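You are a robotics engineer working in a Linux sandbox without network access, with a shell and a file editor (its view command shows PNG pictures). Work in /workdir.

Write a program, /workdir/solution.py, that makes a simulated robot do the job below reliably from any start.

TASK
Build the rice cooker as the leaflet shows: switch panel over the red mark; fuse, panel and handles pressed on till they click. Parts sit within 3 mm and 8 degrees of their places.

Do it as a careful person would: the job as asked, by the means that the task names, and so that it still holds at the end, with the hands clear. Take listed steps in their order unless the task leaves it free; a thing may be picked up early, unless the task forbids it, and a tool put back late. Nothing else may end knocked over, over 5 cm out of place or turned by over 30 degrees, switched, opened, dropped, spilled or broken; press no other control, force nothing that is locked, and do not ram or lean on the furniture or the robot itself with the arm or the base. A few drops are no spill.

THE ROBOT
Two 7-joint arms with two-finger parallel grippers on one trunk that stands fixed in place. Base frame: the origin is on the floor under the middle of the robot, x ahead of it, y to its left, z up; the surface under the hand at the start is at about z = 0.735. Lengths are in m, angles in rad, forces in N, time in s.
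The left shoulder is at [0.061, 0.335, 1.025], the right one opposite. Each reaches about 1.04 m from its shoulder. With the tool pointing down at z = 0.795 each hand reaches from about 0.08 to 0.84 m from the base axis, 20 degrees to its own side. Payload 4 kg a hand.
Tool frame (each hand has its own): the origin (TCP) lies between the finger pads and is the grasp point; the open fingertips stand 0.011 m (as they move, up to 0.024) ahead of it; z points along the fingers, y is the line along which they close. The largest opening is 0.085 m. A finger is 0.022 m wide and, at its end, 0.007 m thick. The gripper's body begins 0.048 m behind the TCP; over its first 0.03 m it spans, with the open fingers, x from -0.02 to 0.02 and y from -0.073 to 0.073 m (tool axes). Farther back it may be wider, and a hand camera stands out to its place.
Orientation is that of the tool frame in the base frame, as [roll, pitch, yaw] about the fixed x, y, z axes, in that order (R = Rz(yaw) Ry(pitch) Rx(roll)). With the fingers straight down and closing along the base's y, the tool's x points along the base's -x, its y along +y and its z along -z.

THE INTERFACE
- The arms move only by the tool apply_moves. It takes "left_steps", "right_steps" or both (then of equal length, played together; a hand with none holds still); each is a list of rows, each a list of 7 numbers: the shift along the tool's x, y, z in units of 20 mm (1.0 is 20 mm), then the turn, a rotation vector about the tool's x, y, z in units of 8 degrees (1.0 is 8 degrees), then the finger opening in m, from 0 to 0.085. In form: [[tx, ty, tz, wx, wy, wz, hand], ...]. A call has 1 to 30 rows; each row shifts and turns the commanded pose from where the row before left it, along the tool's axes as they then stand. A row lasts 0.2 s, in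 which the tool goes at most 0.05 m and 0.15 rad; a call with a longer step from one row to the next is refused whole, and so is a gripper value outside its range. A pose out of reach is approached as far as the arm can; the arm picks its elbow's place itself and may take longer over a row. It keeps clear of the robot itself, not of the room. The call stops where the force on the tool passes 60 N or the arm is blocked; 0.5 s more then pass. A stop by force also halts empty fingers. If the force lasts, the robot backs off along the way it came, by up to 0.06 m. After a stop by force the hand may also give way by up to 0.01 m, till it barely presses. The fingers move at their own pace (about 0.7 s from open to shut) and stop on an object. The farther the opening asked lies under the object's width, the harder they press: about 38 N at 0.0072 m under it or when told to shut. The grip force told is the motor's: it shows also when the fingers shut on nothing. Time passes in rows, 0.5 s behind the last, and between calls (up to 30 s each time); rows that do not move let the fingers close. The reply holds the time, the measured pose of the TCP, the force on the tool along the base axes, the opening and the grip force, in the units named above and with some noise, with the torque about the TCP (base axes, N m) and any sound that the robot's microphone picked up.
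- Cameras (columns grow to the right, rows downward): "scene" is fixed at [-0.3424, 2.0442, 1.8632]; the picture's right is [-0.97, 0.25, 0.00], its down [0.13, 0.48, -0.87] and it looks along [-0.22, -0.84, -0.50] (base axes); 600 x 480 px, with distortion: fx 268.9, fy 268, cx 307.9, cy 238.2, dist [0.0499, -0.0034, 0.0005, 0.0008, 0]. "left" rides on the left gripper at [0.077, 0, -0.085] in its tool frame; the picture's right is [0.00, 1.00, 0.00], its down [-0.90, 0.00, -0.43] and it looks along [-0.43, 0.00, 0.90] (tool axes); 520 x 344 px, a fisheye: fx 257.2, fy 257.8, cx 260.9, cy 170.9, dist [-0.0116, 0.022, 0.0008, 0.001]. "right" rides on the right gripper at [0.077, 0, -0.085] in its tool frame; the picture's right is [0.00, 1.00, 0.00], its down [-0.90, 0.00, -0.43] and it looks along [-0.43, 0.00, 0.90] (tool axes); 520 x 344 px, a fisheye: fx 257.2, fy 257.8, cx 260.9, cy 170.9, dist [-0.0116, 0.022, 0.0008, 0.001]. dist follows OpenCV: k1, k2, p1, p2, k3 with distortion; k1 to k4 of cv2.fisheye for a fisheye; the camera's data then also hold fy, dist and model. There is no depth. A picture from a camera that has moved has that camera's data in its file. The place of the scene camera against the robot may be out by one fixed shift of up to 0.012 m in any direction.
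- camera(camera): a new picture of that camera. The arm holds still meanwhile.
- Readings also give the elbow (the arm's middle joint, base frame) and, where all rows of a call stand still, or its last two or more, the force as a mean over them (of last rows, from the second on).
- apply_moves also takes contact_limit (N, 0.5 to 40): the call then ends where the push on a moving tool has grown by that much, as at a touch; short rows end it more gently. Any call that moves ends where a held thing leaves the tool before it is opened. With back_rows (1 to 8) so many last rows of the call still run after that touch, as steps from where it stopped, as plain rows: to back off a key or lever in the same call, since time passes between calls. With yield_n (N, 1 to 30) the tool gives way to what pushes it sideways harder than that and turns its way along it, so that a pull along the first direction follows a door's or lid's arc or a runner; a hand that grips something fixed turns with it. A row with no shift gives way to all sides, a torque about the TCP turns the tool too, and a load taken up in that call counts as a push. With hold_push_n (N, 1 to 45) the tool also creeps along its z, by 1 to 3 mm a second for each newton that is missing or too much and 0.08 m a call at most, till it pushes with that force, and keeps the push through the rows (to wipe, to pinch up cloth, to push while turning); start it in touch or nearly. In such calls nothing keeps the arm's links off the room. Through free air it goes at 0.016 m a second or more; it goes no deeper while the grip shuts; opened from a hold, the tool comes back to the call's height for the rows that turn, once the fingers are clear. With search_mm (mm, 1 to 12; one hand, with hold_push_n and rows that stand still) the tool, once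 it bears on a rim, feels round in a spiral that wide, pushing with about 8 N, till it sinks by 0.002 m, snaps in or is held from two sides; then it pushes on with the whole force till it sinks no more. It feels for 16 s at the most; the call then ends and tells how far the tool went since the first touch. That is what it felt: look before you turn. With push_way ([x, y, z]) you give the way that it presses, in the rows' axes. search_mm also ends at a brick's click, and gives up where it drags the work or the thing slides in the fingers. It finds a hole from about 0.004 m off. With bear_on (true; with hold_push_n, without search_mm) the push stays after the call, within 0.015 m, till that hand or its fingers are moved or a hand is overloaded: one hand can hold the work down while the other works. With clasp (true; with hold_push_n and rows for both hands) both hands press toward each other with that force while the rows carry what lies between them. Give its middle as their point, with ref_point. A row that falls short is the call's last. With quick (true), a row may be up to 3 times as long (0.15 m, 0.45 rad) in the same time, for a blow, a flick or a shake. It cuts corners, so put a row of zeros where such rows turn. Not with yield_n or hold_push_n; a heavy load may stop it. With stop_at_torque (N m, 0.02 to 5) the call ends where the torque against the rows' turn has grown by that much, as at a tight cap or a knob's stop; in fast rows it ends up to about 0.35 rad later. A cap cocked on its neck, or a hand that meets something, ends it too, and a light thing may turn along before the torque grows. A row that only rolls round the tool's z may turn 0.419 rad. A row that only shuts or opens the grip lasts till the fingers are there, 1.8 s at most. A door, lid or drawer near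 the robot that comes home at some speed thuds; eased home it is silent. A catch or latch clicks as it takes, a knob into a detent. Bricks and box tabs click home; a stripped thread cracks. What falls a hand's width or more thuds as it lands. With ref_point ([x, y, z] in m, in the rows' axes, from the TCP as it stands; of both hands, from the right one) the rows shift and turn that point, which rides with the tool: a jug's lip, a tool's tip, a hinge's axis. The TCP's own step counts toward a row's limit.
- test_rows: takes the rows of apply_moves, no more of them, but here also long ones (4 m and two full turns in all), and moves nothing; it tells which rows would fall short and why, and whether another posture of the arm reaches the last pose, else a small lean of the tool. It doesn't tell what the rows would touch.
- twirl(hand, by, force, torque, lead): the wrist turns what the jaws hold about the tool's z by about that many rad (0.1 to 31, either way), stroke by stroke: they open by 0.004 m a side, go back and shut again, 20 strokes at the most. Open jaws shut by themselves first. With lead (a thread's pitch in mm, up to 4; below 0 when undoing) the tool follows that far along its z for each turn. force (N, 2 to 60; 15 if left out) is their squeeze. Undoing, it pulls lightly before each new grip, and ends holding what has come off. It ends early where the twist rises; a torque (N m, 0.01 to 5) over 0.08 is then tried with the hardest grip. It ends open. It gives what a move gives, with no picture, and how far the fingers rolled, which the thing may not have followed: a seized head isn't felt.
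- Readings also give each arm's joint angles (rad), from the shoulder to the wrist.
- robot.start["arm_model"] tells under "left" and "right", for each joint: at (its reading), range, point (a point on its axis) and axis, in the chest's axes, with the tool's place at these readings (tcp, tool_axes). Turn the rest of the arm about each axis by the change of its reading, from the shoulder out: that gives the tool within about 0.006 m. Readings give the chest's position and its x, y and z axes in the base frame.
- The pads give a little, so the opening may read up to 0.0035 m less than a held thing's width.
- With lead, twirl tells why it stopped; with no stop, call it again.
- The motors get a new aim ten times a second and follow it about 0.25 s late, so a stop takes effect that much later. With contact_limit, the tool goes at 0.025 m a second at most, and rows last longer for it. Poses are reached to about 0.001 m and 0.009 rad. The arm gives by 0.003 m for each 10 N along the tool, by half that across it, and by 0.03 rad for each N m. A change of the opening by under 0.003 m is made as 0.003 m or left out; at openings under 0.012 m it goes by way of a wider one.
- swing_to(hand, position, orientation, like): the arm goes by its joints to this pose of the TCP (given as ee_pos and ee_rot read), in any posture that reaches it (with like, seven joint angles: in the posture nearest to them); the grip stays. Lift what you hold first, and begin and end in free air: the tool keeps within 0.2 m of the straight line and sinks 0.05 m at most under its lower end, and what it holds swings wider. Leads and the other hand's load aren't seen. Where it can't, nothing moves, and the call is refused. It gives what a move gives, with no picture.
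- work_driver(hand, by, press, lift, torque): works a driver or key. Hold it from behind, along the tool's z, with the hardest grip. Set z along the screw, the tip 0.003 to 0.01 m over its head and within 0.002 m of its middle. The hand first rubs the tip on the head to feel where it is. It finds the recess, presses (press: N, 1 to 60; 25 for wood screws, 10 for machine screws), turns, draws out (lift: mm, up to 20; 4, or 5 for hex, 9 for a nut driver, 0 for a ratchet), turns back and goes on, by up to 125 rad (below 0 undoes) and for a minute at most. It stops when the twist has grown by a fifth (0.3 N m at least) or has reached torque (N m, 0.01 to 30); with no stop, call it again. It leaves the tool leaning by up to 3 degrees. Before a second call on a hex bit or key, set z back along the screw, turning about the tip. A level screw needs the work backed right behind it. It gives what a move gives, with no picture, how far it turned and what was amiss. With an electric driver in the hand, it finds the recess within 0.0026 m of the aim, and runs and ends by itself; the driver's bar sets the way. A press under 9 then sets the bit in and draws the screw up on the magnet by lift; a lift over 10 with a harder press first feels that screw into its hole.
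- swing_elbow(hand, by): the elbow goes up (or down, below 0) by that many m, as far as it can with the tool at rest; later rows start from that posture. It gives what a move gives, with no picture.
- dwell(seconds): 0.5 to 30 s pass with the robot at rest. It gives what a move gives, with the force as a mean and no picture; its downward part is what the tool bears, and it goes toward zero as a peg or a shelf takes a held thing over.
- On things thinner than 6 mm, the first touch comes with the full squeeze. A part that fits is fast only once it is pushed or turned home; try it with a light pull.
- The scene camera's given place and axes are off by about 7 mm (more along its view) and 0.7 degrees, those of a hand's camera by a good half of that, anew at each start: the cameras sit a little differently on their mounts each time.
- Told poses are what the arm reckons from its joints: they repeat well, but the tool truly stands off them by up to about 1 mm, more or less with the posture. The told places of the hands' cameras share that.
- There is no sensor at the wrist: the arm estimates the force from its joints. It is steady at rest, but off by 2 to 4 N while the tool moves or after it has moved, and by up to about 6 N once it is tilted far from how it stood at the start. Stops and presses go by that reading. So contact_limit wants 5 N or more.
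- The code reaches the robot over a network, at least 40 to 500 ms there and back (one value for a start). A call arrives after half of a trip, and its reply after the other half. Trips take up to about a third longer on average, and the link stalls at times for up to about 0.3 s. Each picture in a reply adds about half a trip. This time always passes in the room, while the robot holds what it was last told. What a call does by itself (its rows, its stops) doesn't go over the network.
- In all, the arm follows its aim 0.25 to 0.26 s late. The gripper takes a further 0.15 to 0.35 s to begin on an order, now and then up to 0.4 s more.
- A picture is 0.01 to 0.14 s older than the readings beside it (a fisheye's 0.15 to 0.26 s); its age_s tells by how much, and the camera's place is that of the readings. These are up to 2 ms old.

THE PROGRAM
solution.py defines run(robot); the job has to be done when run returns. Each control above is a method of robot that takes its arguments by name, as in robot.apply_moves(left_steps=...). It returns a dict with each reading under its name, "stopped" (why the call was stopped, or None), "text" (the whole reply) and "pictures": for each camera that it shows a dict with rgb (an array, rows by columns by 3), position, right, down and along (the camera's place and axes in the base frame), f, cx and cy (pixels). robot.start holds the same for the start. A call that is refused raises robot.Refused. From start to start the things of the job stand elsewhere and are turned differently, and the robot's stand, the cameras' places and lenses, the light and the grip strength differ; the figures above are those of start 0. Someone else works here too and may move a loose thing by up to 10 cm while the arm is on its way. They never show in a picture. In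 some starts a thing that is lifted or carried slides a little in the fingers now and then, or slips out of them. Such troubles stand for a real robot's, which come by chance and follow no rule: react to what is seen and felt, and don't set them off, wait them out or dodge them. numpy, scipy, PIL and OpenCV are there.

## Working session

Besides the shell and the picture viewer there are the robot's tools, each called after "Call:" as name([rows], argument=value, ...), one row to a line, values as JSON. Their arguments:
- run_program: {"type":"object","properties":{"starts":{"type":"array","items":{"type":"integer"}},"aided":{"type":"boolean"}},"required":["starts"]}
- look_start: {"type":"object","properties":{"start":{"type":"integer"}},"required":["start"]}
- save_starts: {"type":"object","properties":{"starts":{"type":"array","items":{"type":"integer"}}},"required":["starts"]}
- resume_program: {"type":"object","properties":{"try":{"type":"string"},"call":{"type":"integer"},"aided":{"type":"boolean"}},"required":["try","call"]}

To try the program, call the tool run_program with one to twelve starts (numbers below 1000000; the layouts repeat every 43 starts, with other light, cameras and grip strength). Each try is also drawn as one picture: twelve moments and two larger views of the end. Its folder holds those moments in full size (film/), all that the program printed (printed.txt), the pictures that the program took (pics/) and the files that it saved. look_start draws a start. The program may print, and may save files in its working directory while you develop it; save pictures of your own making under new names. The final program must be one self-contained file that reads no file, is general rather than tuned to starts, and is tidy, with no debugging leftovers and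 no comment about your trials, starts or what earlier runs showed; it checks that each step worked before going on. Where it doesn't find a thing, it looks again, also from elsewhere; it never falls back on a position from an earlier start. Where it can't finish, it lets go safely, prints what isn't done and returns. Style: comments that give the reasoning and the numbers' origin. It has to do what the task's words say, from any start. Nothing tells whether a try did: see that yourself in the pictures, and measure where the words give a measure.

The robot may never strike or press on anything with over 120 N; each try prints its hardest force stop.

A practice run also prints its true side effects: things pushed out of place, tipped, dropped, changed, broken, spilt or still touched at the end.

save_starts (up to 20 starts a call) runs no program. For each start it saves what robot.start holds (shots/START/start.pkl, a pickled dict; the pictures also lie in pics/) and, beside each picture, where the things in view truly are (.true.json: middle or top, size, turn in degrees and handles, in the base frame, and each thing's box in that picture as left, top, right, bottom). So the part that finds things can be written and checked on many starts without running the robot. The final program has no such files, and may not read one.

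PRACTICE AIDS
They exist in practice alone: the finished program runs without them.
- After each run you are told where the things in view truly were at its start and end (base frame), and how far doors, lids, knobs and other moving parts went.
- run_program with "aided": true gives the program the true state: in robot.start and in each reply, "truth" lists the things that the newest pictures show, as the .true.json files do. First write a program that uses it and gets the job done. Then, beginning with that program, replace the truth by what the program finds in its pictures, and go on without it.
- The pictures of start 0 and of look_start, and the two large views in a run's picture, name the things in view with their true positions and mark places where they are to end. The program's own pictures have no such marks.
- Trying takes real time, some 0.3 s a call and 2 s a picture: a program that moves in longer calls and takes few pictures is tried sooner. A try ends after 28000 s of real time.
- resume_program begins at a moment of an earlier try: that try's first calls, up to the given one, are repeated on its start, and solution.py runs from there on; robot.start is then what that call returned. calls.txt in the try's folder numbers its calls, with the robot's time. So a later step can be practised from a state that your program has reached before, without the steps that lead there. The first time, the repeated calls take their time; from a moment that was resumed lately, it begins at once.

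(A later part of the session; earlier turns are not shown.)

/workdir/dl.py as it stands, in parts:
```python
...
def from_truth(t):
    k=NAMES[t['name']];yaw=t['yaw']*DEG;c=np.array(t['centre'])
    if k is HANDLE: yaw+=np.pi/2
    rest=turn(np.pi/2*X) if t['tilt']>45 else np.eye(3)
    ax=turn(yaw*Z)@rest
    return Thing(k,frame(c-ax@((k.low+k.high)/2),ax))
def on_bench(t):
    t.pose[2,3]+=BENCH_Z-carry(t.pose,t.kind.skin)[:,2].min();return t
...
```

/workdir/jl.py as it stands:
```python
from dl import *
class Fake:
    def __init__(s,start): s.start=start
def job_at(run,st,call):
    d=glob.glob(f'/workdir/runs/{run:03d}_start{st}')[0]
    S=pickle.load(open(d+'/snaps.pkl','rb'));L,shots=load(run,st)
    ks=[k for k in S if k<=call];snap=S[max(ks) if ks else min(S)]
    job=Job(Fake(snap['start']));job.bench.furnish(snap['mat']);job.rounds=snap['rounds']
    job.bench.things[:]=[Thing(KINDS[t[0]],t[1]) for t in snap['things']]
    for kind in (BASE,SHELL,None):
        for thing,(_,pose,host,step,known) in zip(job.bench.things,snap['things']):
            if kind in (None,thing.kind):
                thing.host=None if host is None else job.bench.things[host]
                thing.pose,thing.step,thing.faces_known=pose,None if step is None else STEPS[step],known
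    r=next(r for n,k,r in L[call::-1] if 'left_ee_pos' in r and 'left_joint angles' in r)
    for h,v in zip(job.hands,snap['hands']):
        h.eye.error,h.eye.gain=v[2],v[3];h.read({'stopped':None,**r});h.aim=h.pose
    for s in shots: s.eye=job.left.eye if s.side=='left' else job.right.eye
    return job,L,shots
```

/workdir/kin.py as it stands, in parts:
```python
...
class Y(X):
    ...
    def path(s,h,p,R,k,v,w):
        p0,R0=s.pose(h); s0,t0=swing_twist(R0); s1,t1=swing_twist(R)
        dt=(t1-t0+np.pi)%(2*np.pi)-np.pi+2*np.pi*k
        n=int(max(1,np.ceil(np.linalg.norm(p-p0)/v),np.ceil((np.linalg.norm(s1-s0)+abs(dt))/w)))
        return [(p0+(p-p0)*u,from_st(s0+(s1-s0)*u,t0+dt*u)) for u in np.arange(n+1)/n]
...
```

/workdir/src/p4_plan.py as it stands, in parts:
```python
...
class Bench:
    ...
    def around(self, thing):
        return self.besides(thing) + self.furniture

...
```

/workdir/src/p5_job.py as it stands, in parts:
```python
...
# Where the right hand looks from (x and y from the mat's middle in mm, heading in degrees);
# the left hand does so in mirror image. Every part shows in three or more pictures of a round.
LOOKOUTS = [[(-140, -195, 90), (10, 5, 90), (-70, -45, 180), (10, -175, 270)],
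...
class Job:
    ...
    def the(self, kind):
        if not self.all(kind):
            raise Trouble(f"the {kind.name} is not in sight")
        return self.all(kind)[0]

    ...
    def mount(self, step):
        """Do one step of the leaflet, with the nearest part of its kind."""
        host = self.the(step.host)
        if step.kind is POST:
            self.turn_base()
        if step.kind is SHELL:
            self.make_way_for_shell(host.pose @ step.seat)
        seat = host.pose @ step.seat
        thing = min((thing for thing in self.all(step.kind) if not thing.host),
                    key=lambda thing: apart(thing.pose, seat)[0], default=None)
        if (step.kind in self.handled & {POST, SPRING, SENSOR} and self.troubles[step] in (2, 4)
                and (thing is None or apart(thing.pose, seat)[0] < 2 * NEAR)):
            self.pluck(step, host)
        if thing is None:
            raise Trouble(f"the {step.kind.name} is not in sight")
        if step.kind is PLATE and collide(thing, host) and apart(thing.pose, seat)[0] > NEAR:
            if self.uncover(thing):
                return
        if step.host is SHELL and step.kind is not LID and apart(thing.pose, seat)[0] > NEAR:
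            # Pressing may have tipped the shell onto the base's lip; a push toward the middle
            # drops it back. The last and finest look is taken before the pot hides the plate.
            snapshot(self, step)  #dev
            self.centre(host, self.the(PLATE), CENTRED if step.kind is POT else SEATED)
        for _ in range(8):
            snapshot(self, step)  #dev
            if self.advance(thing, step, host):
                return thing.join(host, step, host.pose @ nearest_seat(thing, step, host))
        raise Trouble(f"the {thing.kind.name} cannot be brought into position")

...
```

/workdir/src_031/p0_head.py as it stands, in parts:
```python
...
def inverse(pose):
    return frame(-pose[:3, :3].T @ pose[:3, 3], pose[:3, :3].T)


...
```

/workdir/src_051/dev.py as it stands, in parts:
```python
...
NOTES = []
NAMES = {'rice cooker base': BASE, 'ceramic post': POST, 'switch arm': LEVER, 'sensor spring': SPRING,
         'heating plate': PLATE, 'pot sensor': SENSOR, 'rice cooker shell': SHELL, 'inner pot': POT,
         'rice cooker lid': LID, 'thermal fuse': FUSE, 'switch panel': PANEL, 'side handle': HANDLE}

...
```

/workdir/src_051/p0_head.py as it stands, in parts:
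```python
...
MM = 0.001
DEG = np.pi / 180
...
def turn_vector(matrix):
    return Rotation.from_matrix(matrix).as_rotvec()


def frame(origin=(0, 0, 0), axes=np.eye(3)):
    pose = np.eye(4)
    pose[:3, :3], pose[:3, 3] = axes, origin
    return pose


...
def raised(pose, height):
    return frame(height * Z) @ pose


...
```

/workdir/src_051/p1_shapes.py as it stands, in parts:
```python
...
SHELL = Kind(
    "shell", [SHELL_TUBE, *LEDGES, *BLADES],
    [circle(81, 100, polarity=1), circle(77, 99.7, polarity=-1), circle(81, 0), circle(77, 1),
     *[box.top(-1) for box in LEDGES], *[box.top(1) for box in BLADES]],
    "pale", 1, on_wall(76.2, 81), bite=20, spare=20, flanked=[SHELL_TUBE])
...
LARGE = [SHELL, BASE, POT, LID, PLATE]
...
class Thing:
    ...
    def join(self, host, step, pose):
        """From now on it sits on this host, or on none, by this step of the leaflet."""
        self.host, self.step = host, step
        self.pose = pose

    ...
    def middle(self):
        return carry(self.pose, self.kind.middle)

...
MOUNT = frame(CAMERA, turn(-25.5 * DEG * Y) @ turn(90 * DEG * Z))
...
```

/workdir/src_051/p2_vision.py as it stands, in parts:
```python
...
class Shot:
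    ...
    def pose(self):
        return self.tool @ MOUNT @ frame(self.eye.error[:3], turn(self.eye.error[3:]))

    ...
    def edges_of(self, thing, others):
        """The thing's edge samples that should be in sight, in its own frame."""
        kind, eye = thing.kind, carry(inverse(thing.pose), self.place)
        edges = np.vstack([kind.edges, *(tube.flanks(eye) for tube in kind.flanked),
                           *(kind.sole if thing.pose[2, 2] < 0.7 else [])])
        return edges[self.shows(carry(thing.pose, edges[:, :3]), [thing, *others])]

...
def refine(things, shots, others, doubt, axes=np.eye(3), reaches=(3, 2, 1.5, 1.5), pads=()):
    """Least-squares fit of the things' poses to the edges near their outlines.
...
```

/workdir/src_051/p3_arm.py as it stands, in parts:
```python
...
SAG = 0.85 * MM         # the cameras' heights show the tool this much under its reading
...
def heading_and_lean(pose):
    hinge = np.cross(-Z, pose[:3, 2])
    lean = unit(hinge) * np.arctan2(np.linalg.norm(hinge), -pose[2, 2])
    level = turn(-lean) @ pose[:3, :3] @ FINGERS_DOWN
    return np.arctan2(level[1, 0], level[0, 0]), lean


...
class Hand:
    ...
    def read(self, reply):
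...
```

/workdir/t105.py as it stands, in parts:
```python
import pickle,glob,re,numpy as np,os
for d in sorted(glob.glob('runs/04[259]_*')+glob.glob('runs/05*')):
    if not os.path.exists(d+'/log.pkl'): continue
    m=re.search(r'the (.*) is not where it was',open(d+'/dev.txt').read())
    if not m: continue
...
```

View /workdir/v/a.png

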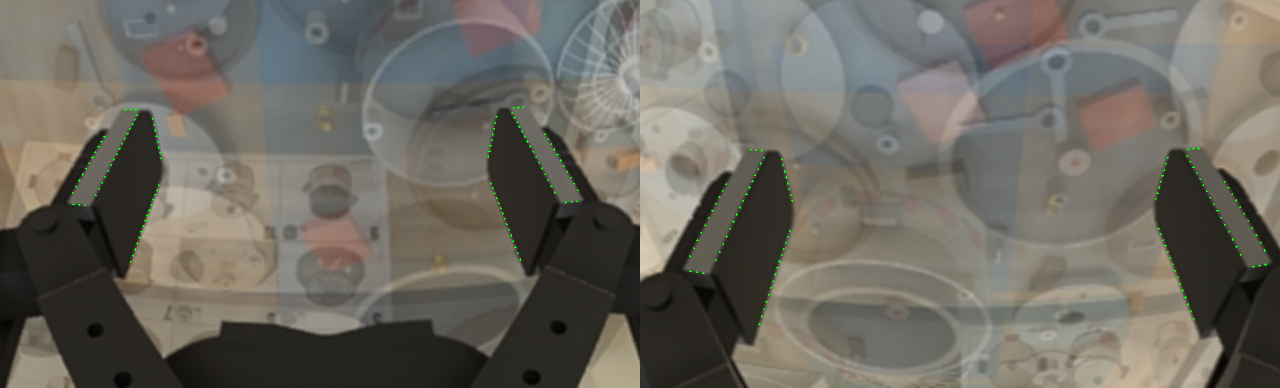

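```bash
cd /workdir && cat > t108.py <<'E'
from jl import *
import sys
from scipy.optimize import least_squares
run,st=int(sys.argv[1]),int(sys.argv[2])
job,L,shots=job_at(run,st,45)
print(L[0][2]['pictures']['right'].keys(), [ (L[0][2]['pictures'][s]['f'],L[0][2]['pictures'][s]['fy'],L[0][2]['pictures'][s]['cx'],L[0][2]['pictures'][s]['cy'],L[0][2]['pictures'][s]['dist']) for s in('left','right')])
for s in shots[:int(sys.argv[3])]:
    T=[from_truth(t) for t in s.truth if t['name'] in ('rice cooker base','heating plate','inner pot','rice cooker lid')]
    for t in T:
        if t.pose[2,3]<.74: on_bench(t)
    out=[]
    for t in T:
        o=[x for x in T if x is not t]+[job.the(SHELL)]
        if len(s.edges_of(t,o))<60: continue
        p0=t.pose
        f=refine([t],[s],o,np.r_[3*MM,3*MM,3*MM,0,0,0],reaches=(6,5,4,3,2,1.5))
        out.append(f"{t.kind.name.split()[-1]} {f.share:.2f} {np.round((t.pose-p0)[:3,3]*1000,1)}");t.pose=p0
    told=frame(s.picture['position'],np.array([s.picture['right'],s.picture['down'],s.picture['along']]).T)
    d=inverse(raised(s.tool,SAG)@MOUNT)@told
    print(s.call,s.side,np.round(s.tool[:3,3]*1000),round(heading_and_lean(s.tool)[0]/DEG),np.round(d[:3,3]*1000,1),np.round(turn_vector(d[:3,:3])/DEG,2),' | '.join(out))
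E
python t108.py 52 331 36
```

```text
dict_keys(['position', 'right', 'down', 'along', 'f', 'cx', 'cy', 'fy', 'dist', 'model', 'age_s', 'rgb']) [(257.2, 257.8, 260.9, 170.9, array([-0.0116,  0.022 ,  0.0008,  0.001 ])), (257.2, 257.8, 260.9, 170.9, array([-0.0116,  0.022 ,  0.0008,  0.001 ]))]
0 left [ 541.   46. 1080.] 0 [ 1.4 -0.6  0.5] [0.01 0.01 0.01] base 0.90 [ 0.8 -0.1 -1.7] | plate 1.00 [-0.2 -0.5 -1. ] | pot 0.86 [ 0.8 -0.7 -3.8] | lid 0.98 [ 0.9  1.5 -2.1]
0 right [ 342. -308. 1009.] 0 [-0.2  0.   1.1] [ 0.06 -0.    0.06] base 0.80 [ 0.5 -0.9  1.1] | plate 0.92 [ 0.8 -1.2 -1.5] | pot 0.94 [-0.1 -0.9  0.1] | lid 0.99 [ 0.3 -0.4  0.4]
5 right [ 480. -300.  974.] 90 [-0.1 -0.6  1.3] [-0.11 -0.17  0.01] base 0.83 [-0.5 -1.  -3. ] | plate 0.93 [-1.1 -1.  -1.7] | pot 0.95 [-1.9 -0.8 -3.2] | lid 1.00 [-1.  -0.7 -1.5]
11 right [ 630. -100.  974.] 90 [ 0.6 -1.1  1.5] [-0.08 -0.2  -0.03] base 0.92 [1.7 0.6 1.4] | plate 0.97 [ 1.3 -0.1  2.4]
13 right [ 550. -150.  974.] -180 [ 0.5 -0.8  0.7] [ 0.01 -0.15  0.07] base 0.93 [ 1.2 -0.7  0.2] | plate 0.96 [ 0.3 -1.5  0.6] | pot 0.96 [ 0.4 -0.4  2.2] | lid 0.99 [2.  0.3 2.5]
15 right [ 630. -280.  974.] -90 [ 0.2 -0.   1.3] [0.1  0.05 0.19] pot 0.85 [ 0.6 -1.1  3.1] | lid 0.98 [ 2.2 -1.5  1.5]
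19 left [480.  90. 973.] -90 [-0.  -2.   0.3] [-0.09 -0.05  0.12] base 0.95 [ 0.5  0.3 -0.8] | plate 0.93 [-0.8 -1.5 -3.4]
21 left [595. -82. 974.] -90 [-0.1 -1.7 -0.3] [-0.02  0.02  0.06] base 0.93 [ 0.6 -0.1 -1.8] | plate 0.96 [ 0.  -0.9 -1.6]
24 left [551. -60. 975.] 180 [-1.6 -0.4  1.3] [-0.06 -0.05 -0.08] base 0.99 [ 0.4  0.2 -2. ] | plate 0.88 [ 0.6 -0.4 -0.6] | pot 1.00 [0.1 2.  0.5] | lid 0.98 [ 1.5  1.6 -0.2]
26 left [630.  71. 974.] 90 [-0.1  0.5  0.8] [ 0.02 -0.14  0.05] base 0.88 [ 0.1  0.3 -1.9] | plate 0.94 [-0.8 -0.1 -1.1]
29 right [ 420. -204.  975.] 140 [ 0.3 -0.5  0.9] [ 0.02 -0.15  0.05] base 0.89 [1.1 1.  0.7] | plate 0.81 [0.2 1.4 0.2] | lid 0.99 [ 0.7  0.9 -0.4]
31 right [ 580. -335.  974.] 170 [0.4 0.2 0.8] [ 0.15 -0.02  0.18] base 0.90 [0.5 0.2 0.5] | plate 0.92 [-0.6 -0.8  0.1] | pot 0.86 [-0.1 -0.6  2.6] | lid 0.99 [ 1.8 -0.6  2.3]
33 right [ 689. -195.  974.] -135 [ 0.2 -0.3  0.9] [0.1  0.01 0.07] base 0.89 [ 0.6 -1.2  0. ] | plate 0.96 [-0.7 -1.1 -1.4] | pot 0.88 [ 0.9 -0.6  2.8] | lid 0.98 [ 2.3 -0.   2. ]
35 right [ 469. -124.  974.] -110 [ 0.8 -0.3  1. ] [ 0.03 -0.23 -0.08] base 0.92 [ 2.4 -1.2  1.9] | plate 0.84 [ 1.  -1.2 -2.1] | pot 0.87 [ 0.5 -0.2  3.3] | lid 0.97 [1.7 0.7 2.3]
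38 left [420.  -6. 974.] -140 [-1.6 -0.3  0.3] [-0.03  0.1  -0.  ] base 0.98 [ 0.4 -0.  -0.6] | plate 1.00 [-0.8 -0.5 -3. ] | pot 0.96 [-0.3  0.3 -0.9]
40 left [580. 125. 975.] -170 [-2.5 -0.4  0.6] [ 0.21  0.05 -0.23] base 0.96 [ 0.3  0.3 -1. ] | plate 0.93 [-0.4 -0.  -1.2] | lid 0.97 [ 1.2  2.2 -0.8]
42 left [653.   6. 975.] 135 [-0.8  0.2  2.3] [-0.09  0.06 -0.07] base 0.93 [ 0.1  0.3 -1.9] | plate 0.84 [ 0.1 -0.5 -0.8]
45 left [470. -85. 974.] 110 [-0.5  1.   1.5] [-0.02  0.01  0.05] base 0.89 [ 1.   1.1 -2.1] | plate 0.88 [-0.1  0.3 -1.4]
48 right [ 758. -201.  874.] 30 [ 0.  -0.4  1.5] [-0.13  0.15 -0.01] base 0.95 [ 1.9 -1.1  2.3] | pot 0.76 [ 1.3 -0.7  2.1]
52 right [ 757. -202.  813.] 30 [-0.  -0.5  1. ] [-0.01  0.02  0.08] base 0.93 [ 2.1 -1.3  3. ]
57 right [ 759. -199.  787.] 30 [-0.2 -0.4  1.5] [-0.06  0.02  0.06] base 0.92 [ 1.8 -0.6  2.7]
62 right [670. -88. 803.] 32 [-0.1 -0.3  1.1] [-0.06  0.01  0.07] base 0.86 [ 2.4 -0.4  2.5]
68 right [672. -85. 802.] 32 [-0.1 -0.7  0.7] [-0.07  0.04  0.09] base 0.84 [ 2.9 -0.1  2.4]
81 right [673. -85. 820.] 32 [ 0.1 -0.   1.1] [ 0.03 -0.06  0.07] base 0.89 [ 2.9 -0.7  2.4]
86 left [478.  28. 875.] -90 [-0.7 -1.3 -0.1] [ 0.08  0.06 -0.02] base 0.96 [-0.6  0.3  0.8] | plate 0.95 [-0.5 -0.9 -2.5]
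90 left [477.  26. 811.] -90 [-0.5 -1.2 -0. ] [0.09 0.07 0.04] plate 0.91 [-0.5 -1.  -2.1]
95 left [477.  27. 786.] -90 [-0.4 -1.5  0.1] [0.1  0.04 0.03] plate 0.92 [-0.5 -1.1 -2. ]
100 left [610. -50. 801.] -88 [-0.4 -1.3 -0.1] [0.12 0.02 0.06] base 0.83 [ 1.  -0.6 -0.5]
107 left [606. -52. 818.] -87 [ 0.  -1.3 -0.1] [ 0.04 -0.02  0.03] base 0.83 [ 0.8 -0.6 -0.8]
111 right [405. -98. 873.] 90 [ 0.  -0.7  0.9] [-0.06 -0.06 -0.  ] base 0.87 [2.9 0.1 1.3]
116 right [406. -96. 811.] 90 [-0.  -0.3  1.1] [-0.04 -0.06 -0.02] base 0.79 [ 1.7 -1.1  2.4]
121 right [407. -96. 786.] 90 [-0.1 -0.7  0.8] [-0.02 -0.07  0.09] base 0.70 [ 1.2 -1.   2.3]
126 right [ 610. -125.  802.] 93 [ 0.  -0.6  1.1] [-0.01 -0.07  0.02] base 0.89 [ 2.5 -0.7  2.2]
132 right [ 612. -124.  802.] 93 [ 0.1 -0.5  1. ] [-0.02 -0.02  0.03] base 0.90 [ 1.8 -0.6  2.1]
139 right [ 612. -124.  819.] 93 [-0.2 -0.4  1. ] [-0.09 -0.06 -0.  ] base 0.84 [ 2.3 -0.   2.1]
142 right [675. -42. 872.] -175 [ 0.4 -0.4  0.5] [ 0.06 -0.17  0.02] base 0.82 [ 1.3 -0.4  1.9] | pot 0.68 [1.7 1.4 2.5]
```

```bash
cd /workdir && cat > t109.py <<'E'
from jl import *
import sys,os
from multiprocessing import Pool
def one(d):
    run,st=int(d[5:8]),int(d.split('start')[1])
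    try: job,L,shots=job_at(run,st,60)
    except Exception as e: return f'{d} {e}'
    R={'left':[],'right':[]}
    for s in shots:
        if s.call>400: break
        if s.tool[2,3]>.9 or not s.truth or len(R[s.side])>=12: continue
        T=[from_truth(t) for t in s.truth if t['name']=='rice cooker base']
        if not T or abs(T[0].middle[2]-.748)>.001 or any(t['name'] in('heating plate','rice cooker shell') and np.linalg.norm(np.subtract(t['centre'],T[0].middle))<.1 for t in s.truth): continue
        t=on_bench(T[0]);p0=t.pose
        if len(s.edges_of(t,[]))<150: continue
        f=refine([t],[s],[],np.r_[3*MM,3*MM,3*MM,0,0,2*DEG],reaches=(6,5,4,3,2,1.5))
        if f.share>.6: R[s.side].append((t.pose-p0)[:3,3]*1000)
    lim='limber' in open(d+'/dev.txt').read()
    return d[5:]+' '+' '.join(f"{k} {np.round(np.median(v,0),1) if v else None} sd {np.round(np.std(v,0)[2],1) if v else 0}" for k,v in R.items())+(' LIMBER' if lim else '')
ds=[d for d in sorted(glob.glob('runs/04[569]_*')+glob.glob('runs/05*')) if os.path.exists(d+'/snaps.pkl')]
with Pool(4) as p: print('\n'.join(p.map(one,ds)))
E
nproc; time python t109.py
```

```text
2
045_start278 left [-0.5 -0.3 -0.7] sd 0.2 right [ 0.1  1.1 -0.6] sd 0.4
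045_start279 left [ 0.7 -1.6 -0.2] sd 0.5 right [ 1.6  0.1 -0.6] sd 0.3
045_start280 left [ 0.9 -0.1 -1.5] sd 0.2 right [ 0.4  0.4 -1.1] sd 0.1
045_start281 left [ 0.7 -0.7  0. ] sd 0.5 right [ 0.6  1.  -0.4] sd 0.4
045_start282 left None sd 0 right [ 0.2  0.7 -1.4] sd 0.8
045_start283 left [-0.2  0.1 -0.5] sd 0.4 right [ 0.   0.6 -0.6] sd 0.3
045_start284 left [ 1.9 -0.  -0.8] sd 0.8 right [ 1.2  0.1 -0.6] sd 0.4
045_start285 left [-0.1 -0.4 -0.2] sd 0.5 right [ 0.1  0.4 -0.2] sd 0.5
045_start286 left [ 0.9 -0.3 -0.4] sd 0.4 right [ 0.5  1.1 -0.3] sd 0.1
045_start287 left None sd 0 right [ 0.1  1.3 -0.6] sd 0.7
046_start264 left [ 0.7 -0.1 -0.7] sd 0.6 right [ 1.5  0.1 -0.7] sd 0.3 LIMBER
046_start286 left [ 0.5 -0.5 -0.4] sd 0.0 right [-0.3  0.4 -1.1] sd 0.3 LIMBER
049_start288 left [1.1 0.2 0.5] sd 0.5 right [ 0.6  0.1 -0.7] sd 0.4
049_start289 left [ 0.5  1.2 -1.2] sd 0.4 right [0.6 0.2 0.1] sd 0.3
049_start290 left [ 0.1  0.9 -1.6] sd 1.2 right [ 0.3  0.7 -0.5] sd 0.7
049_start291 left None sd 0 right [ 1.  -0.1 -1. ] sd 0.3
049_start292 left [ 0.7 -0.6 -0.2] sd 0.5 right [ 0.7  0.4 -0.3] sd 0.2
049_start293 left [ 0.6  0.6 -0. ] sd 0.7 right [ 0.2 -0.1 -1.5] sd 0.3 LIMBER
049_start301 left [ 1.  -0.2 -0.2] sd 0.3 right [ 1.3 -0.6 -0.1] sd 0.3
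049_start302 left None sd 0 right [ 0.7  0.5 -0.4] sd 0.4
049_start303 left [ 0.9  0.9 -0.7] sd 0.2 right [ 0.8  0.3 -0.5] sd 0.6
049_start304 left [ 0.6 -0.6 -0.5] sd 0.1 right [ 0.5  0.4 -0.4] sd 0.5
049_start305 left [ 1.   0.1 -0.4] sd 0.2 right [ 0.7  0.  -0.6] sd 0.5
049_start306 left [ 0.3 -0.3 -0.2] sd 0.1 right [ 0.3  0.6 -0.8] sd 0.2
050_start307 left [ 1.2 -0.1 -0.4] sd 0.4 right [ 0.7  0.2 -0.7] sd 0.3 LIMBER
050_start308 left [ 2.   0.2 -0.4] sd 0.6 right [ 0.7  0.5 -0.4] sd 0.3
050_start309 left None sd 0 right [ 0.1 -0.  -0.9] sd 0.3
050_start310 left [ 1.2  0.8 -0.5] sd 0.8 right [ 0.3  1.1 -1.3] sd 0.1
050_start311 left [ 2.1  0.  -0.1] sd 0.4 right [ 0.6  0.1 -0.8] sd 0.3
050_start312 left [-0.2 -0.5 -0.4] sd 0.4 right [ 0.4  0.8 -0.7] sd 0.4
050_start313 left None sd 0 right [-0.3  0.4 -0.7] sd 0.3
050_start314 left [ 0.8  0.2 -0.9] sd 0.0 right [ 0.2  0.6 -0.6] sd 0.3
050_start315 left [ 0.2 -0.5 -1.6] sd 0.4 right [-0.  -0.1 -1.2] sd 0.3
050_start316 left [ 0.6 -0.7 -0.5] sd 0.2 right [ 1.4 -0.  -1. ] sd 1.5
050_start317 left [-0.8  0.1 -3.1] sd 0.4 right [-0.3  0.5 -1.1] sd 0.4
050_start318 left [ 1.4 -0.1 -0.7] sd 1.0 right [ 0.6 -0.4 -1. ] sd 0.3
051_start319 left [ 1.2 -0.6 -1.2] sd 0.8 right [ 1.3 -0.2 -1. ] sd 0.3
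051_start320 left [ 0.2 -0.3 -2. ] sd 0.4 right [-0.3 -0.8 -1.2] sd 0.4
051_start321 left [-0.2  0.5 -0.7] sd 0.2 right [-0.1  1.  -0.6] sd 0.3
051_start322 left [ 0.1  0.5 -0.8] sd 0.0 right [ 0.6  0.4 -1. ] sd 0.4
051_start323 left [ 0.8  0.7 -1.4] sd 0.3 right [ 1.5  0.3 -0.8] sd 0.4
051_start324 left [ 0.7 -1.   0.4] sd 0.5 right [-0.2  0.1 -1. ] sd 0.7
051_start325 left [ 1.6  1.1 -1.4] sd 0.0 right [ 1.3  0.6 -0.3] sd 0.5
051_start326 left [ 0.7  0.5 -1.1] sd 0.0 right [1.7 0.5 0. ] sd 0.8
051_start327 left [ 1.2 -0.7 -0.2] sd 0.7 right [ 0.5  0.7 -1.3] sd 0.4
051_start328 left [-0.  -0.9 -0.5] sd 0.0 right [-0.1 -0.2 -1.9] sd 0.3
051_start329 left [ 0.2 -0.8 -0.5] sd 0.1 right [ 1.1  0.  -0.7] sd 0.5
051_start330 left [-0.7  0.4 -0.2] sd 0.2 right [ 0.4  1.5 -0.5] sd 0.9
052_start321 left [-0.1  0.7 -0.4] sd 0.3 right [-0.8  1.3 -0.6] sd 0.3
052_start331 left [ 0.8  0.4 -0.8] sd 0.3 right [ 2.1 -0.6  2.4] sd 0.4 LIMBER
052_start332 left [ 0.6  0.1 -0.5] sd 0.8 right [ 1.6 -0.4  0.1] sd 0.5
052_start333 left None sd 0 right [-0.3  0.8 -1. ] sd 0.7
052_start334 left [ 1.4  0.9 -1.5] sd 0.1 right [ 1.1  0.4 -0.5] sd 0.1
052_start335 left [ 1.  -0.2  0.2] sd 0.0 right [ 0.8  0.2 -0.5] sd 0.5
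052_start336 left [-0.3 -0.  -0.1] sd 0.1 right [ 1.   1.1 -1.1] sd 1.2
052_start344 left [ 0.1 -0.5 -0.3] sd 0.3 right [ 0.6  0.6 -0.7] sd 0.7
052_start345 left None sd 0 right [ 0.   0.9 -0.8] sd 0.4
052_start346 left [-0.7  0.3 -0.2] sd 0.6 right [ 0.7  0.6 -0.4] sd 0.3
052_start347 left [ 0.2  0.3 -0.6] sd 0.1 right [ 0.7  0.5 -0.3] sd 0.3
052_start348 left [ 1.3  1.  -0.1] sd 0.4 right [ 0.7  0.4 -1. ] sd 0.4
real	0m22.873s
user	0m36.508s
sys	0m5.668s
```

```bash
cd /workdir && cat > t110.py <<'E'
from jl import *
import sys,os
from multiprocessing import Pool
def one(d):
    run,st=int(d[5:8]),int(d.split('start')[1])
    job,L,shots=job_at(run,st,0)
    R={'left':[],'right':[]};F={};H={'left':[],'right':[]}
    first=shots[:10]
    for hand in job.hands:
        own=[s for s in first if s.side==hand.side];v=[]
        for t in job.bench.things:
            if t.kind in LARGE:
                p0=t.pose
                f=refine([t],own,job.around(t),np.r_[3*MM,3*MM,3*MM,0,0,0],reaches=(3,2,1.5,1.5))
                v.append((t.pose-p0)[2,3]*1000 if f.count>100 and f.share>.6 else np.nan);t.pose=p0
        F[hand.side]=v
    for s in shots:
        if s.call>400: break
        if s.tool[2,3]>.9 or not s.truth or len(R[s.side])>=12: continue
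        T=[from_truth(t) for t in s.truth if t['name']=='rice cooker base']
        if not T or abs(T[0].middle[2]-.748)>.001 or any(t['name'] in('heating plate','rice cooker shell') and np.linalg.norm(np.subtract(t['centre'],T[0].middle))<.1 for t in s.truth): continue
        t=on_bench(T[0]);p0=t.pose
        if len(s.edges_of(t,[]))<150: continue
        f=refine([t],[s],[],np.r_[3*MM,3*MM,3*MM,0,0,2*DEG],reaches=(6,5,4,3,2,1.5))
        if f.share>.6: R[s.side].append((t.pose-p0)[2,3]*1000)
    return [(d,k,np.median(R[k]) if R[k] else np.nan,F[k],[t.kind.name for t in job.bench.things if t.kind in LARGE]) for k in R]
ds=[d for d in sorted(glob.glob('runs/04[2569]_*')+glob.glob('runs/05*')+glob.glob('runs/037*')) if os.path.exists(d+'/snaps.pkl')]
with Pool(2) as p: out=sum(p.map(one,ds),[])
pickle.dump(out,open('/tmp/z.pkl','wb'))
out=[o for o in out if len(o[3])==5 and o[4]==out[0][4]]
c=np.array([o[2] for o in out]);F=np.array([o[3] for o in out]);print(out[0][4],len(c))
print('close',np.nanmean(c),np.nanstd(c))
print('far',np.nanmean(F,0),np.nanstd(F,0),'diff sd',np.nanstd(F-c[:,None],0))
m=np.nanmean(F-np.nanmean(F,0),1);print('mean',np.nanmean(np.nanmean(F,1)),np.nanstd(m),np.nanstd(m-c),'median',np.nanmean(np.nanmedian(F,1)),np.nanstd(np.nanmedian(F,1)-c))
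for o,mm in zip(out,m):
    if abs(mm)>1 or abs(o[2]+.7)>1: print(o[0],o[1],round(o[2]+.7,1),round(mm,1),np.round(o[3],1))
E
time python t110.py
```

```text
['shell', 'base', 'inner pot', 'lid', 'heating plate'] 160
close -0.6911561824036535 0.6469472738241233
far [-0.2705 -0.797  -1.3926 -0.8249 -0.5942] [0.7186 0.5102 0.9792 0.5716 0.548 ] diff sd [0.8196 0.5908 0.9564 0.7444 0.865 ]
mean -0.7734494692562759 0.4055263345577003 0.5892841860714559 median -0.7475894676215119 0.5405085856160727
runs/037_start259 left nan -1.2 [-1.1 -1.9 -4.3 -2.3 -0.4]
runs/037_start260 left 1.0 0.1 [-0.1 -0.8 -1.8 -0.5 -0.3]
runs/037_start263 left 1.6 0.2 [ 0.1 -0.4 -1.   nan -0.8]
runs/037_start265 left -1.4 -0.3 [-0.8 -0.9 -1.9  nan -0.6]
runs/042_start272 left -3.1 -0.5 [-1.5 -0.5 -2.3 -1.2 -0.9]
runs/042_start276 left -1.2 -0.3 [-1.5 -1.1 -1.3 -0.1 -1.3]
runs/042_start276 right -1.1 0.1 [ 0.4 -1.1 -1.2 -1.4 -0.2]
runs/049_start288 left 1.2 0.8 [-0.  -0.1 -0.2  0.7 -0.2]
runs/049_start290 left -0.9 -1.2 [-2.  -1.7  nan -2.6 -1.1]
runs/050_start317 left -2.4 -1.4 [-1.8 -3.1 -4.6 -0.5 -0.8]
runs/051_start320 left -1.3 -0.0 [-0.9 -0.5 -1.6 -0.4 -0.5]
runs/051_start324 left 1.1 0.0 [-0.3 -0.6 -1.5 -1.  -0.4]
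runs/051_start328 right -1.2 -0.3 [-1.4 -1.3 -1.1 -0.7 -0.7]
runs/052_start331 right 3.1 1.3 [ 0.8  0.9  0.9  0.2 -0.2]
real	1m2.316s
user	1m51.070s
sys	0m5.472s
```

```bash
cd /workdir && wc -l src/*.py && cat src/p3_arm.py
```

```text
   158 src/dev.py
    83 src/p0_head.py
   404 src/p1_shapes.py
   253 src/p2_vision.py
   254 src/p2b_find.py
   224 src/p3_arm.py
   426 src/p4_plan.py
   728 src/p5_job.py
    10 src/x.py
  2540 total


# ---------------------------------------------------------------- arms

OPEN = 85 * MM
STRETCH = 0.725         # shoulder to wrist: 10 mm short of a straight arm
FOLDED = 0.315          # the same with the elbow 0.2 rad short of its limit
PACE, TURNING = 45 * MM, 0.14                 # a row may take 50 mm and 0.15 rad
TOUCH = 6               # N: the least contact that the arm tells from its own motion
SPRINGINESS = 0.7 * MM  # for each newton: read off as a push is taken back step by step
SAG = 0.85 * MM         # the cameras' heights show the tool this much under its reading
FINGERS_DOWN = np.diag([-1.0, 1, -1])


def tool_axes(heading, lean=(0, 0, 0)):
    """Fingers down with the camera facing along the heading, then leant by a level turn."""
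    return turn(lean) @ turn(heading * Z) @ FINGERS_DOWN


def heading_and_lean(pose):
    hinge = np.cross(-Z, pose[:3, 2])
    lean = unit(hinge) * np.arctan2(np.linalg.norm(hinge), -pose[2, 2])
    level = turn(-lean) @ pose[:3, :3] @ FINGERS_DOWN
    return np.arctan2(level[1, 0], level[0, 0]), lean


def glide(start, end, laps=0, pace=PACE):
    """Poses, one a row, on the straight line; laps adds whole turns to the shortest turn."""
    (heading, lean), (last_heading, last_lean) = heading_and_lean(start), heading_and_lean(end)
    swing = (last_heading - heading + np.pi) % (2 * np.pi) - np.pi + 2 * np.pi * laps
    shift, tip = end[:3, 3] - start[:3, 3], last_lean - lean
    count = 1 + int(max(np.linalg.norm(shift) / pace, (abs(swing) + np.linalg.norm(tip)) / TURNING))
    return [frame(start[:3, 3] + share * shift, tool_axes(heading + share * swing, lean + share * tip))
            for share in np.arange(1, count + 1) / count]


class Chain:
    """The joints of one arm, from the robot's own model of it."""

    def __init__(self, model, chest):
        self.zero, self.limits = np.array(model["at"]), np.array(model["range"])
        self.axes = unit(np.array(model["axis"]) @ chest[:3, :3].T)
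        self.points = carry(chest, np.array(model["point"]))
        self.tool = chest @ frame(
            model["tcp"], Rotation.from_matrix(np.transpose(model["tool_axes"])).as_matrix())
        self.shoulder = self.points[1]
        self.upper_arm, self.forearm = np.linalg.norm(self.points[[3, 5]] - self.points[[1, 3]], axis=1)

    def forward(self, angles):
        """The tool's pose, and a point and the direction of each joint's axis."""
        rotation, shift, points, axes = np.eye(3), np.zeros(3), [], []
        for axis, point, change in zip(self.axes, self.points, angles - self.zero):
            points.append(rotation @ point + shift)
            axes.append(rotation @ axis)
            rotation = rotation @ turn(axis * change)
            shift = points[-1] - rotation @ point
        return frame(shift, rotation) @ self.tool, np.array(points), np.array(axes)

    def follow(self, angles, poses, spare):
        """The joint angles and elbow places on the way through these poses, or None where a
        joint gets nearer to its limit than spare. Like the robot, it moves the joints least."""
        # A straight wrist loses a way of turning, so it keeps to the side that it is bent to.
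        limits = self.limits.copy()
        limits[5, int(angles[5] < 0)] = 0
        least = np.minimum(limits[:, 0] + spare, angles - 0.01)
        most = np.maximum(limits[:, 1] - spare, angles + 0.01)
        elbows = []
        for pose in poses:
            for _ in range(2):
                tool, points, axes = self.forward(angles)
                miss = np.r_[pose[:3, 3] - tool[:3, 3],
                             cv2.Rodrigues(pose[:3, :3] @ tool[:3, :3].T)[0][:, 0]]
                rates = np.c_[np.cross(axes, tool[:3, 3] - points), axes]
                angles = angles + rates @ np.linalg.solve(rates.T @ rates + 1e-4 * np.eye(6), miss)
            if np.any(angles < least) or np.any(angles > most):
                return None
            elbows.append(points[3])
        return angles, np.array(elbows)

    def wrist(self, poses):
        """The way from the shoulder to the wrist."""
        return poses[..., :3, 3] - WRIST * poses[..., :3, 2] - self.shoulder

    def leeway(self, poses):
        """How far the arm, elbow up, is from too straight or too folded at each of these poses.
        The wrist's bend has to lie between 0.3 and 1.85 rad; a radian of it counts as 0.15 m."""
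        along, length = unit(self.wrist(poses)), np.linalg.norm(self.wrist(poses), axis=-1)
        droop = np.arccos(np.clip((self.forearm ** 2 + length ** 2 - self.upper_arm ** 2)
                                  / (2 * self.forearm * length), -1, 1))[..., None]
        forearm = np.cos(droop) * along - np.sin(droop) * unit(Z - along * along[..., 2:])
        bend = np.arccos(np.clip((forearm * poses[..., :3, 2]).sum(-1), -1, 1))
        margins = STRETCH - length, length - FOLDED, 0.15 * (bend - 0.3), 0.15 * (1.85 - bend)
        return np.min(margins, axis=0)

    def drawn_in(self, pose):
        """The pose, shifted level toward the shoulder as far as is needed to reach it."""
        out = self.wrist(pose)
        excess = np.linalg.norm(out[:2]) - np.sqrt(max(STRETCH ** 2 - out[2] ** 2, 0))
        return frame(-max(excess, 0) * unit(out * (1, 1, 0))) @ pose


class Hand:
    """One arm with its gripper and camera."""

    def __init__(self, robot, side):
        self.robot, self.side, self.eye = robot, side, Eye()
        start = robot.start
        self.chain = Chain(start["arm_model"][side],
                           frame(start["chest position"], np.transpose(start["chest axes"])))
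        # What it carries, that thing's pose in the tool, its width there, and where it was taken.
        self.load = self.hold = self.width = self.origin = None
        self.clicked = False
        self.read(start)
        self.aim, self.asked = self.pose, OPEN
        self.look(start)

    def read(self, reply):
        def own(name):
            return np.array(reply[f"{self.side}_{name}"])

        self.pose = frame(own("ee_pos"), Rotation.from_euler("xyz", own("ee_rot")).as_matrix())
        self.angles, self.opening = own("joint angles"), float(own("opening"))
        self.stopped = reply["stopped"]
        self.clicked |= any(sound in reply.get("heard", "") for sound in ("snap", "click"))
        if self.load:
            self.load.pose = self.pose @ self.hold

    def _send(self, poses, **options):
        """One call that goes through the poses, one a row."""
        rows = []
        for before, after in zip([self.aim] + poses, poses):
            step = inverse(before) @ after
            rows.append([*(step[:3, 3] / (20 * MM)).tolist(),
                         *(turn_vector(step[:3, :3]) / (8 * DEG)).tolist(), float(self.asked)])
        self.read(self.robot.apply_moves(**{f"{self.side}_steps": rows}, **options))
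        self.aim = self.pose if self.stopped else poses[-1]
        if self.load and not self.holds():                # a grip that has given way may take again
            self.opening = float(self.robot.dwell(seconds=2)[f"{self.side}_opening"])
        if self.load and not self.holds():
            raise Trouble(f"the {self.load.kind.name} has slipped out of the fingers")

    def holds(self):
        """Whether the fingers stand as far apart as their load is wide, less what the pads give."""
        return abs(self.opening - self.width) < 3 * MM

    def play(self, poses, feeling=False):
        """Go through the poses in free air; feeling, it goes slowly and stops at a light touch."""
        for first in range(0, len(poses), 30):
            self._send(poses[first:first + 30], **{"contact_limit": 2 * TOUCH} if feeling else {})
            if self.stopped:
                raise Trouble(f"the {self.side} hand was {self.stopped}")
            # Rows count from the commanded pose, which the arm trails by up to 0.5 mm. So the
            # aim is kept by reckoning, and only drawn toward the readings.
            trail = self.pose[:3, 3] - self.aim[:3, 3]
            trust = 1 if feeling or np.linalg.norm(trail) > 1.5 * MM else 0.25
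            twist = turn_vector(self.pose[:3, :3] @ self.aim[:3, :3].T)
            self.aim = nudged(self.aim, trust * np.r_[trail, twist], np.eye(3), self.aim[:3, 3])

    def ease_to(self, pose, pace=8 * MM):
        """A slow straight move with two rows of rest, that ends within 0.3 mm."""
        self.play(glide(self.aim, pose, pace=pace) + [pose, pose])

    def sink_to(self, height, pace):
        """Go straight down to this height, or to the first touch; it ends without pressing.
        Feeling moves come out up to 5 % long or short, so each stretch starts from the reading."""
        line = self.aim
        while True:
            poses = glide(self.aim, raised(line, height - line[2, 3]), pace=pace)
            self._send(poses[:30], contact_limit=TOUCH)
            self.aim = raised(line, self.pose[2, 3] - line[2, 3])
            if self.stopped:
                return
            if len(poses) <= 30:
                break
        if self.pose[2, 3] > height + MM:
            self._send([raised(self.aim, self.pose[2, 3] - height - 0.5 * MM)])
            self.aim = raised(line, self.pose[2, 3] - line[2, 3])

    def push(self, force, goal):
        """Press straight down with this force and, once it bears, shift the aim level to the goal.
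        The push lasts after the call: the aim then lies under the tool by the arm's give."""
        aside = (goal - self.aim)[:3, 3] * (1, 1, 0)
        poses = [frame(share * aside) @ self.aim for share in np.clip(np.arange(-1, 9) / 4, 0, 1)]
        self._send(poses, hold_push_n=force, push_way=(-self.aim[2, :3]).tolist())
        if not self.stopped:
            self.aim = raised(self.aim, self.pose[2, 3] - force * SPRINGINESS - self.aim[2, 3])

    def grip(self, opening):
        self.asked = np.clip(opening, 0, OPEN)
        self._send([self.aim] * 2)

    def lift_elbow(self, allowed=60 * MM):
        """The elbow creeps sideways from move to move; at its highest it is clear of the wall."""
        elbow, wrist = self.chain.forward(self.angles)[1][[3, 5]] - self.chain.shoulder
        if abs(elbow @ unit(np.cross(wrist, Z))) > allowed:
            self.read(self.robot.swing_elbow(hand=self.side, by=0.2))
            self.aim = self.pose

    def plain_posture(self):
        """Shoulder and wrist can each be bent the other way, with the joints on either side of the
        bend half a turn on. Of these postures, the one that keeps them far from their limits."""
        angles = self.angles.copy()
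        shoulder, wrist = angles[:3], angles[4:]
        for joints, twisted in ((shoulder, np.abs(shoulder[::2]).sum() > np.pi), (wrist, wrist[1] < 0)):
            if twisted:
                joints[:] = joints * (1, -1, 1) - np.sign(joints) * (np.pi, 0, np.pi)
        return angles

    def untwist(self):
        """Swing into the plain posture, with the fingers down."""
        axes = Rotation.from_matrix(tool_axes(heading_and_lean(self.aim)[0]))
        self.read(self.robot.swing_to(hand=self.side, position=self.aim[:3, 3].tolist(),
                                      orientation=axes.as_euler("xyz").tolist(),
                                      like=self.plain_posture().tolist()))
        self.aim = self.pose

    def look(self, reply=None):
        picture = (reply or self.robot.camera(camera=self.side))["pictures"][self.side]
        self.shot = Shot(picture, self.eye, raised(self.pose, -SAG), self.opening)
        return self.shot

    def imagine(self, tool):
        """The camera as it would stand at another pose, to tell what would be in sight there."""
        return Shot(self.shot.picture, self.eye, tool, OPEN)
```

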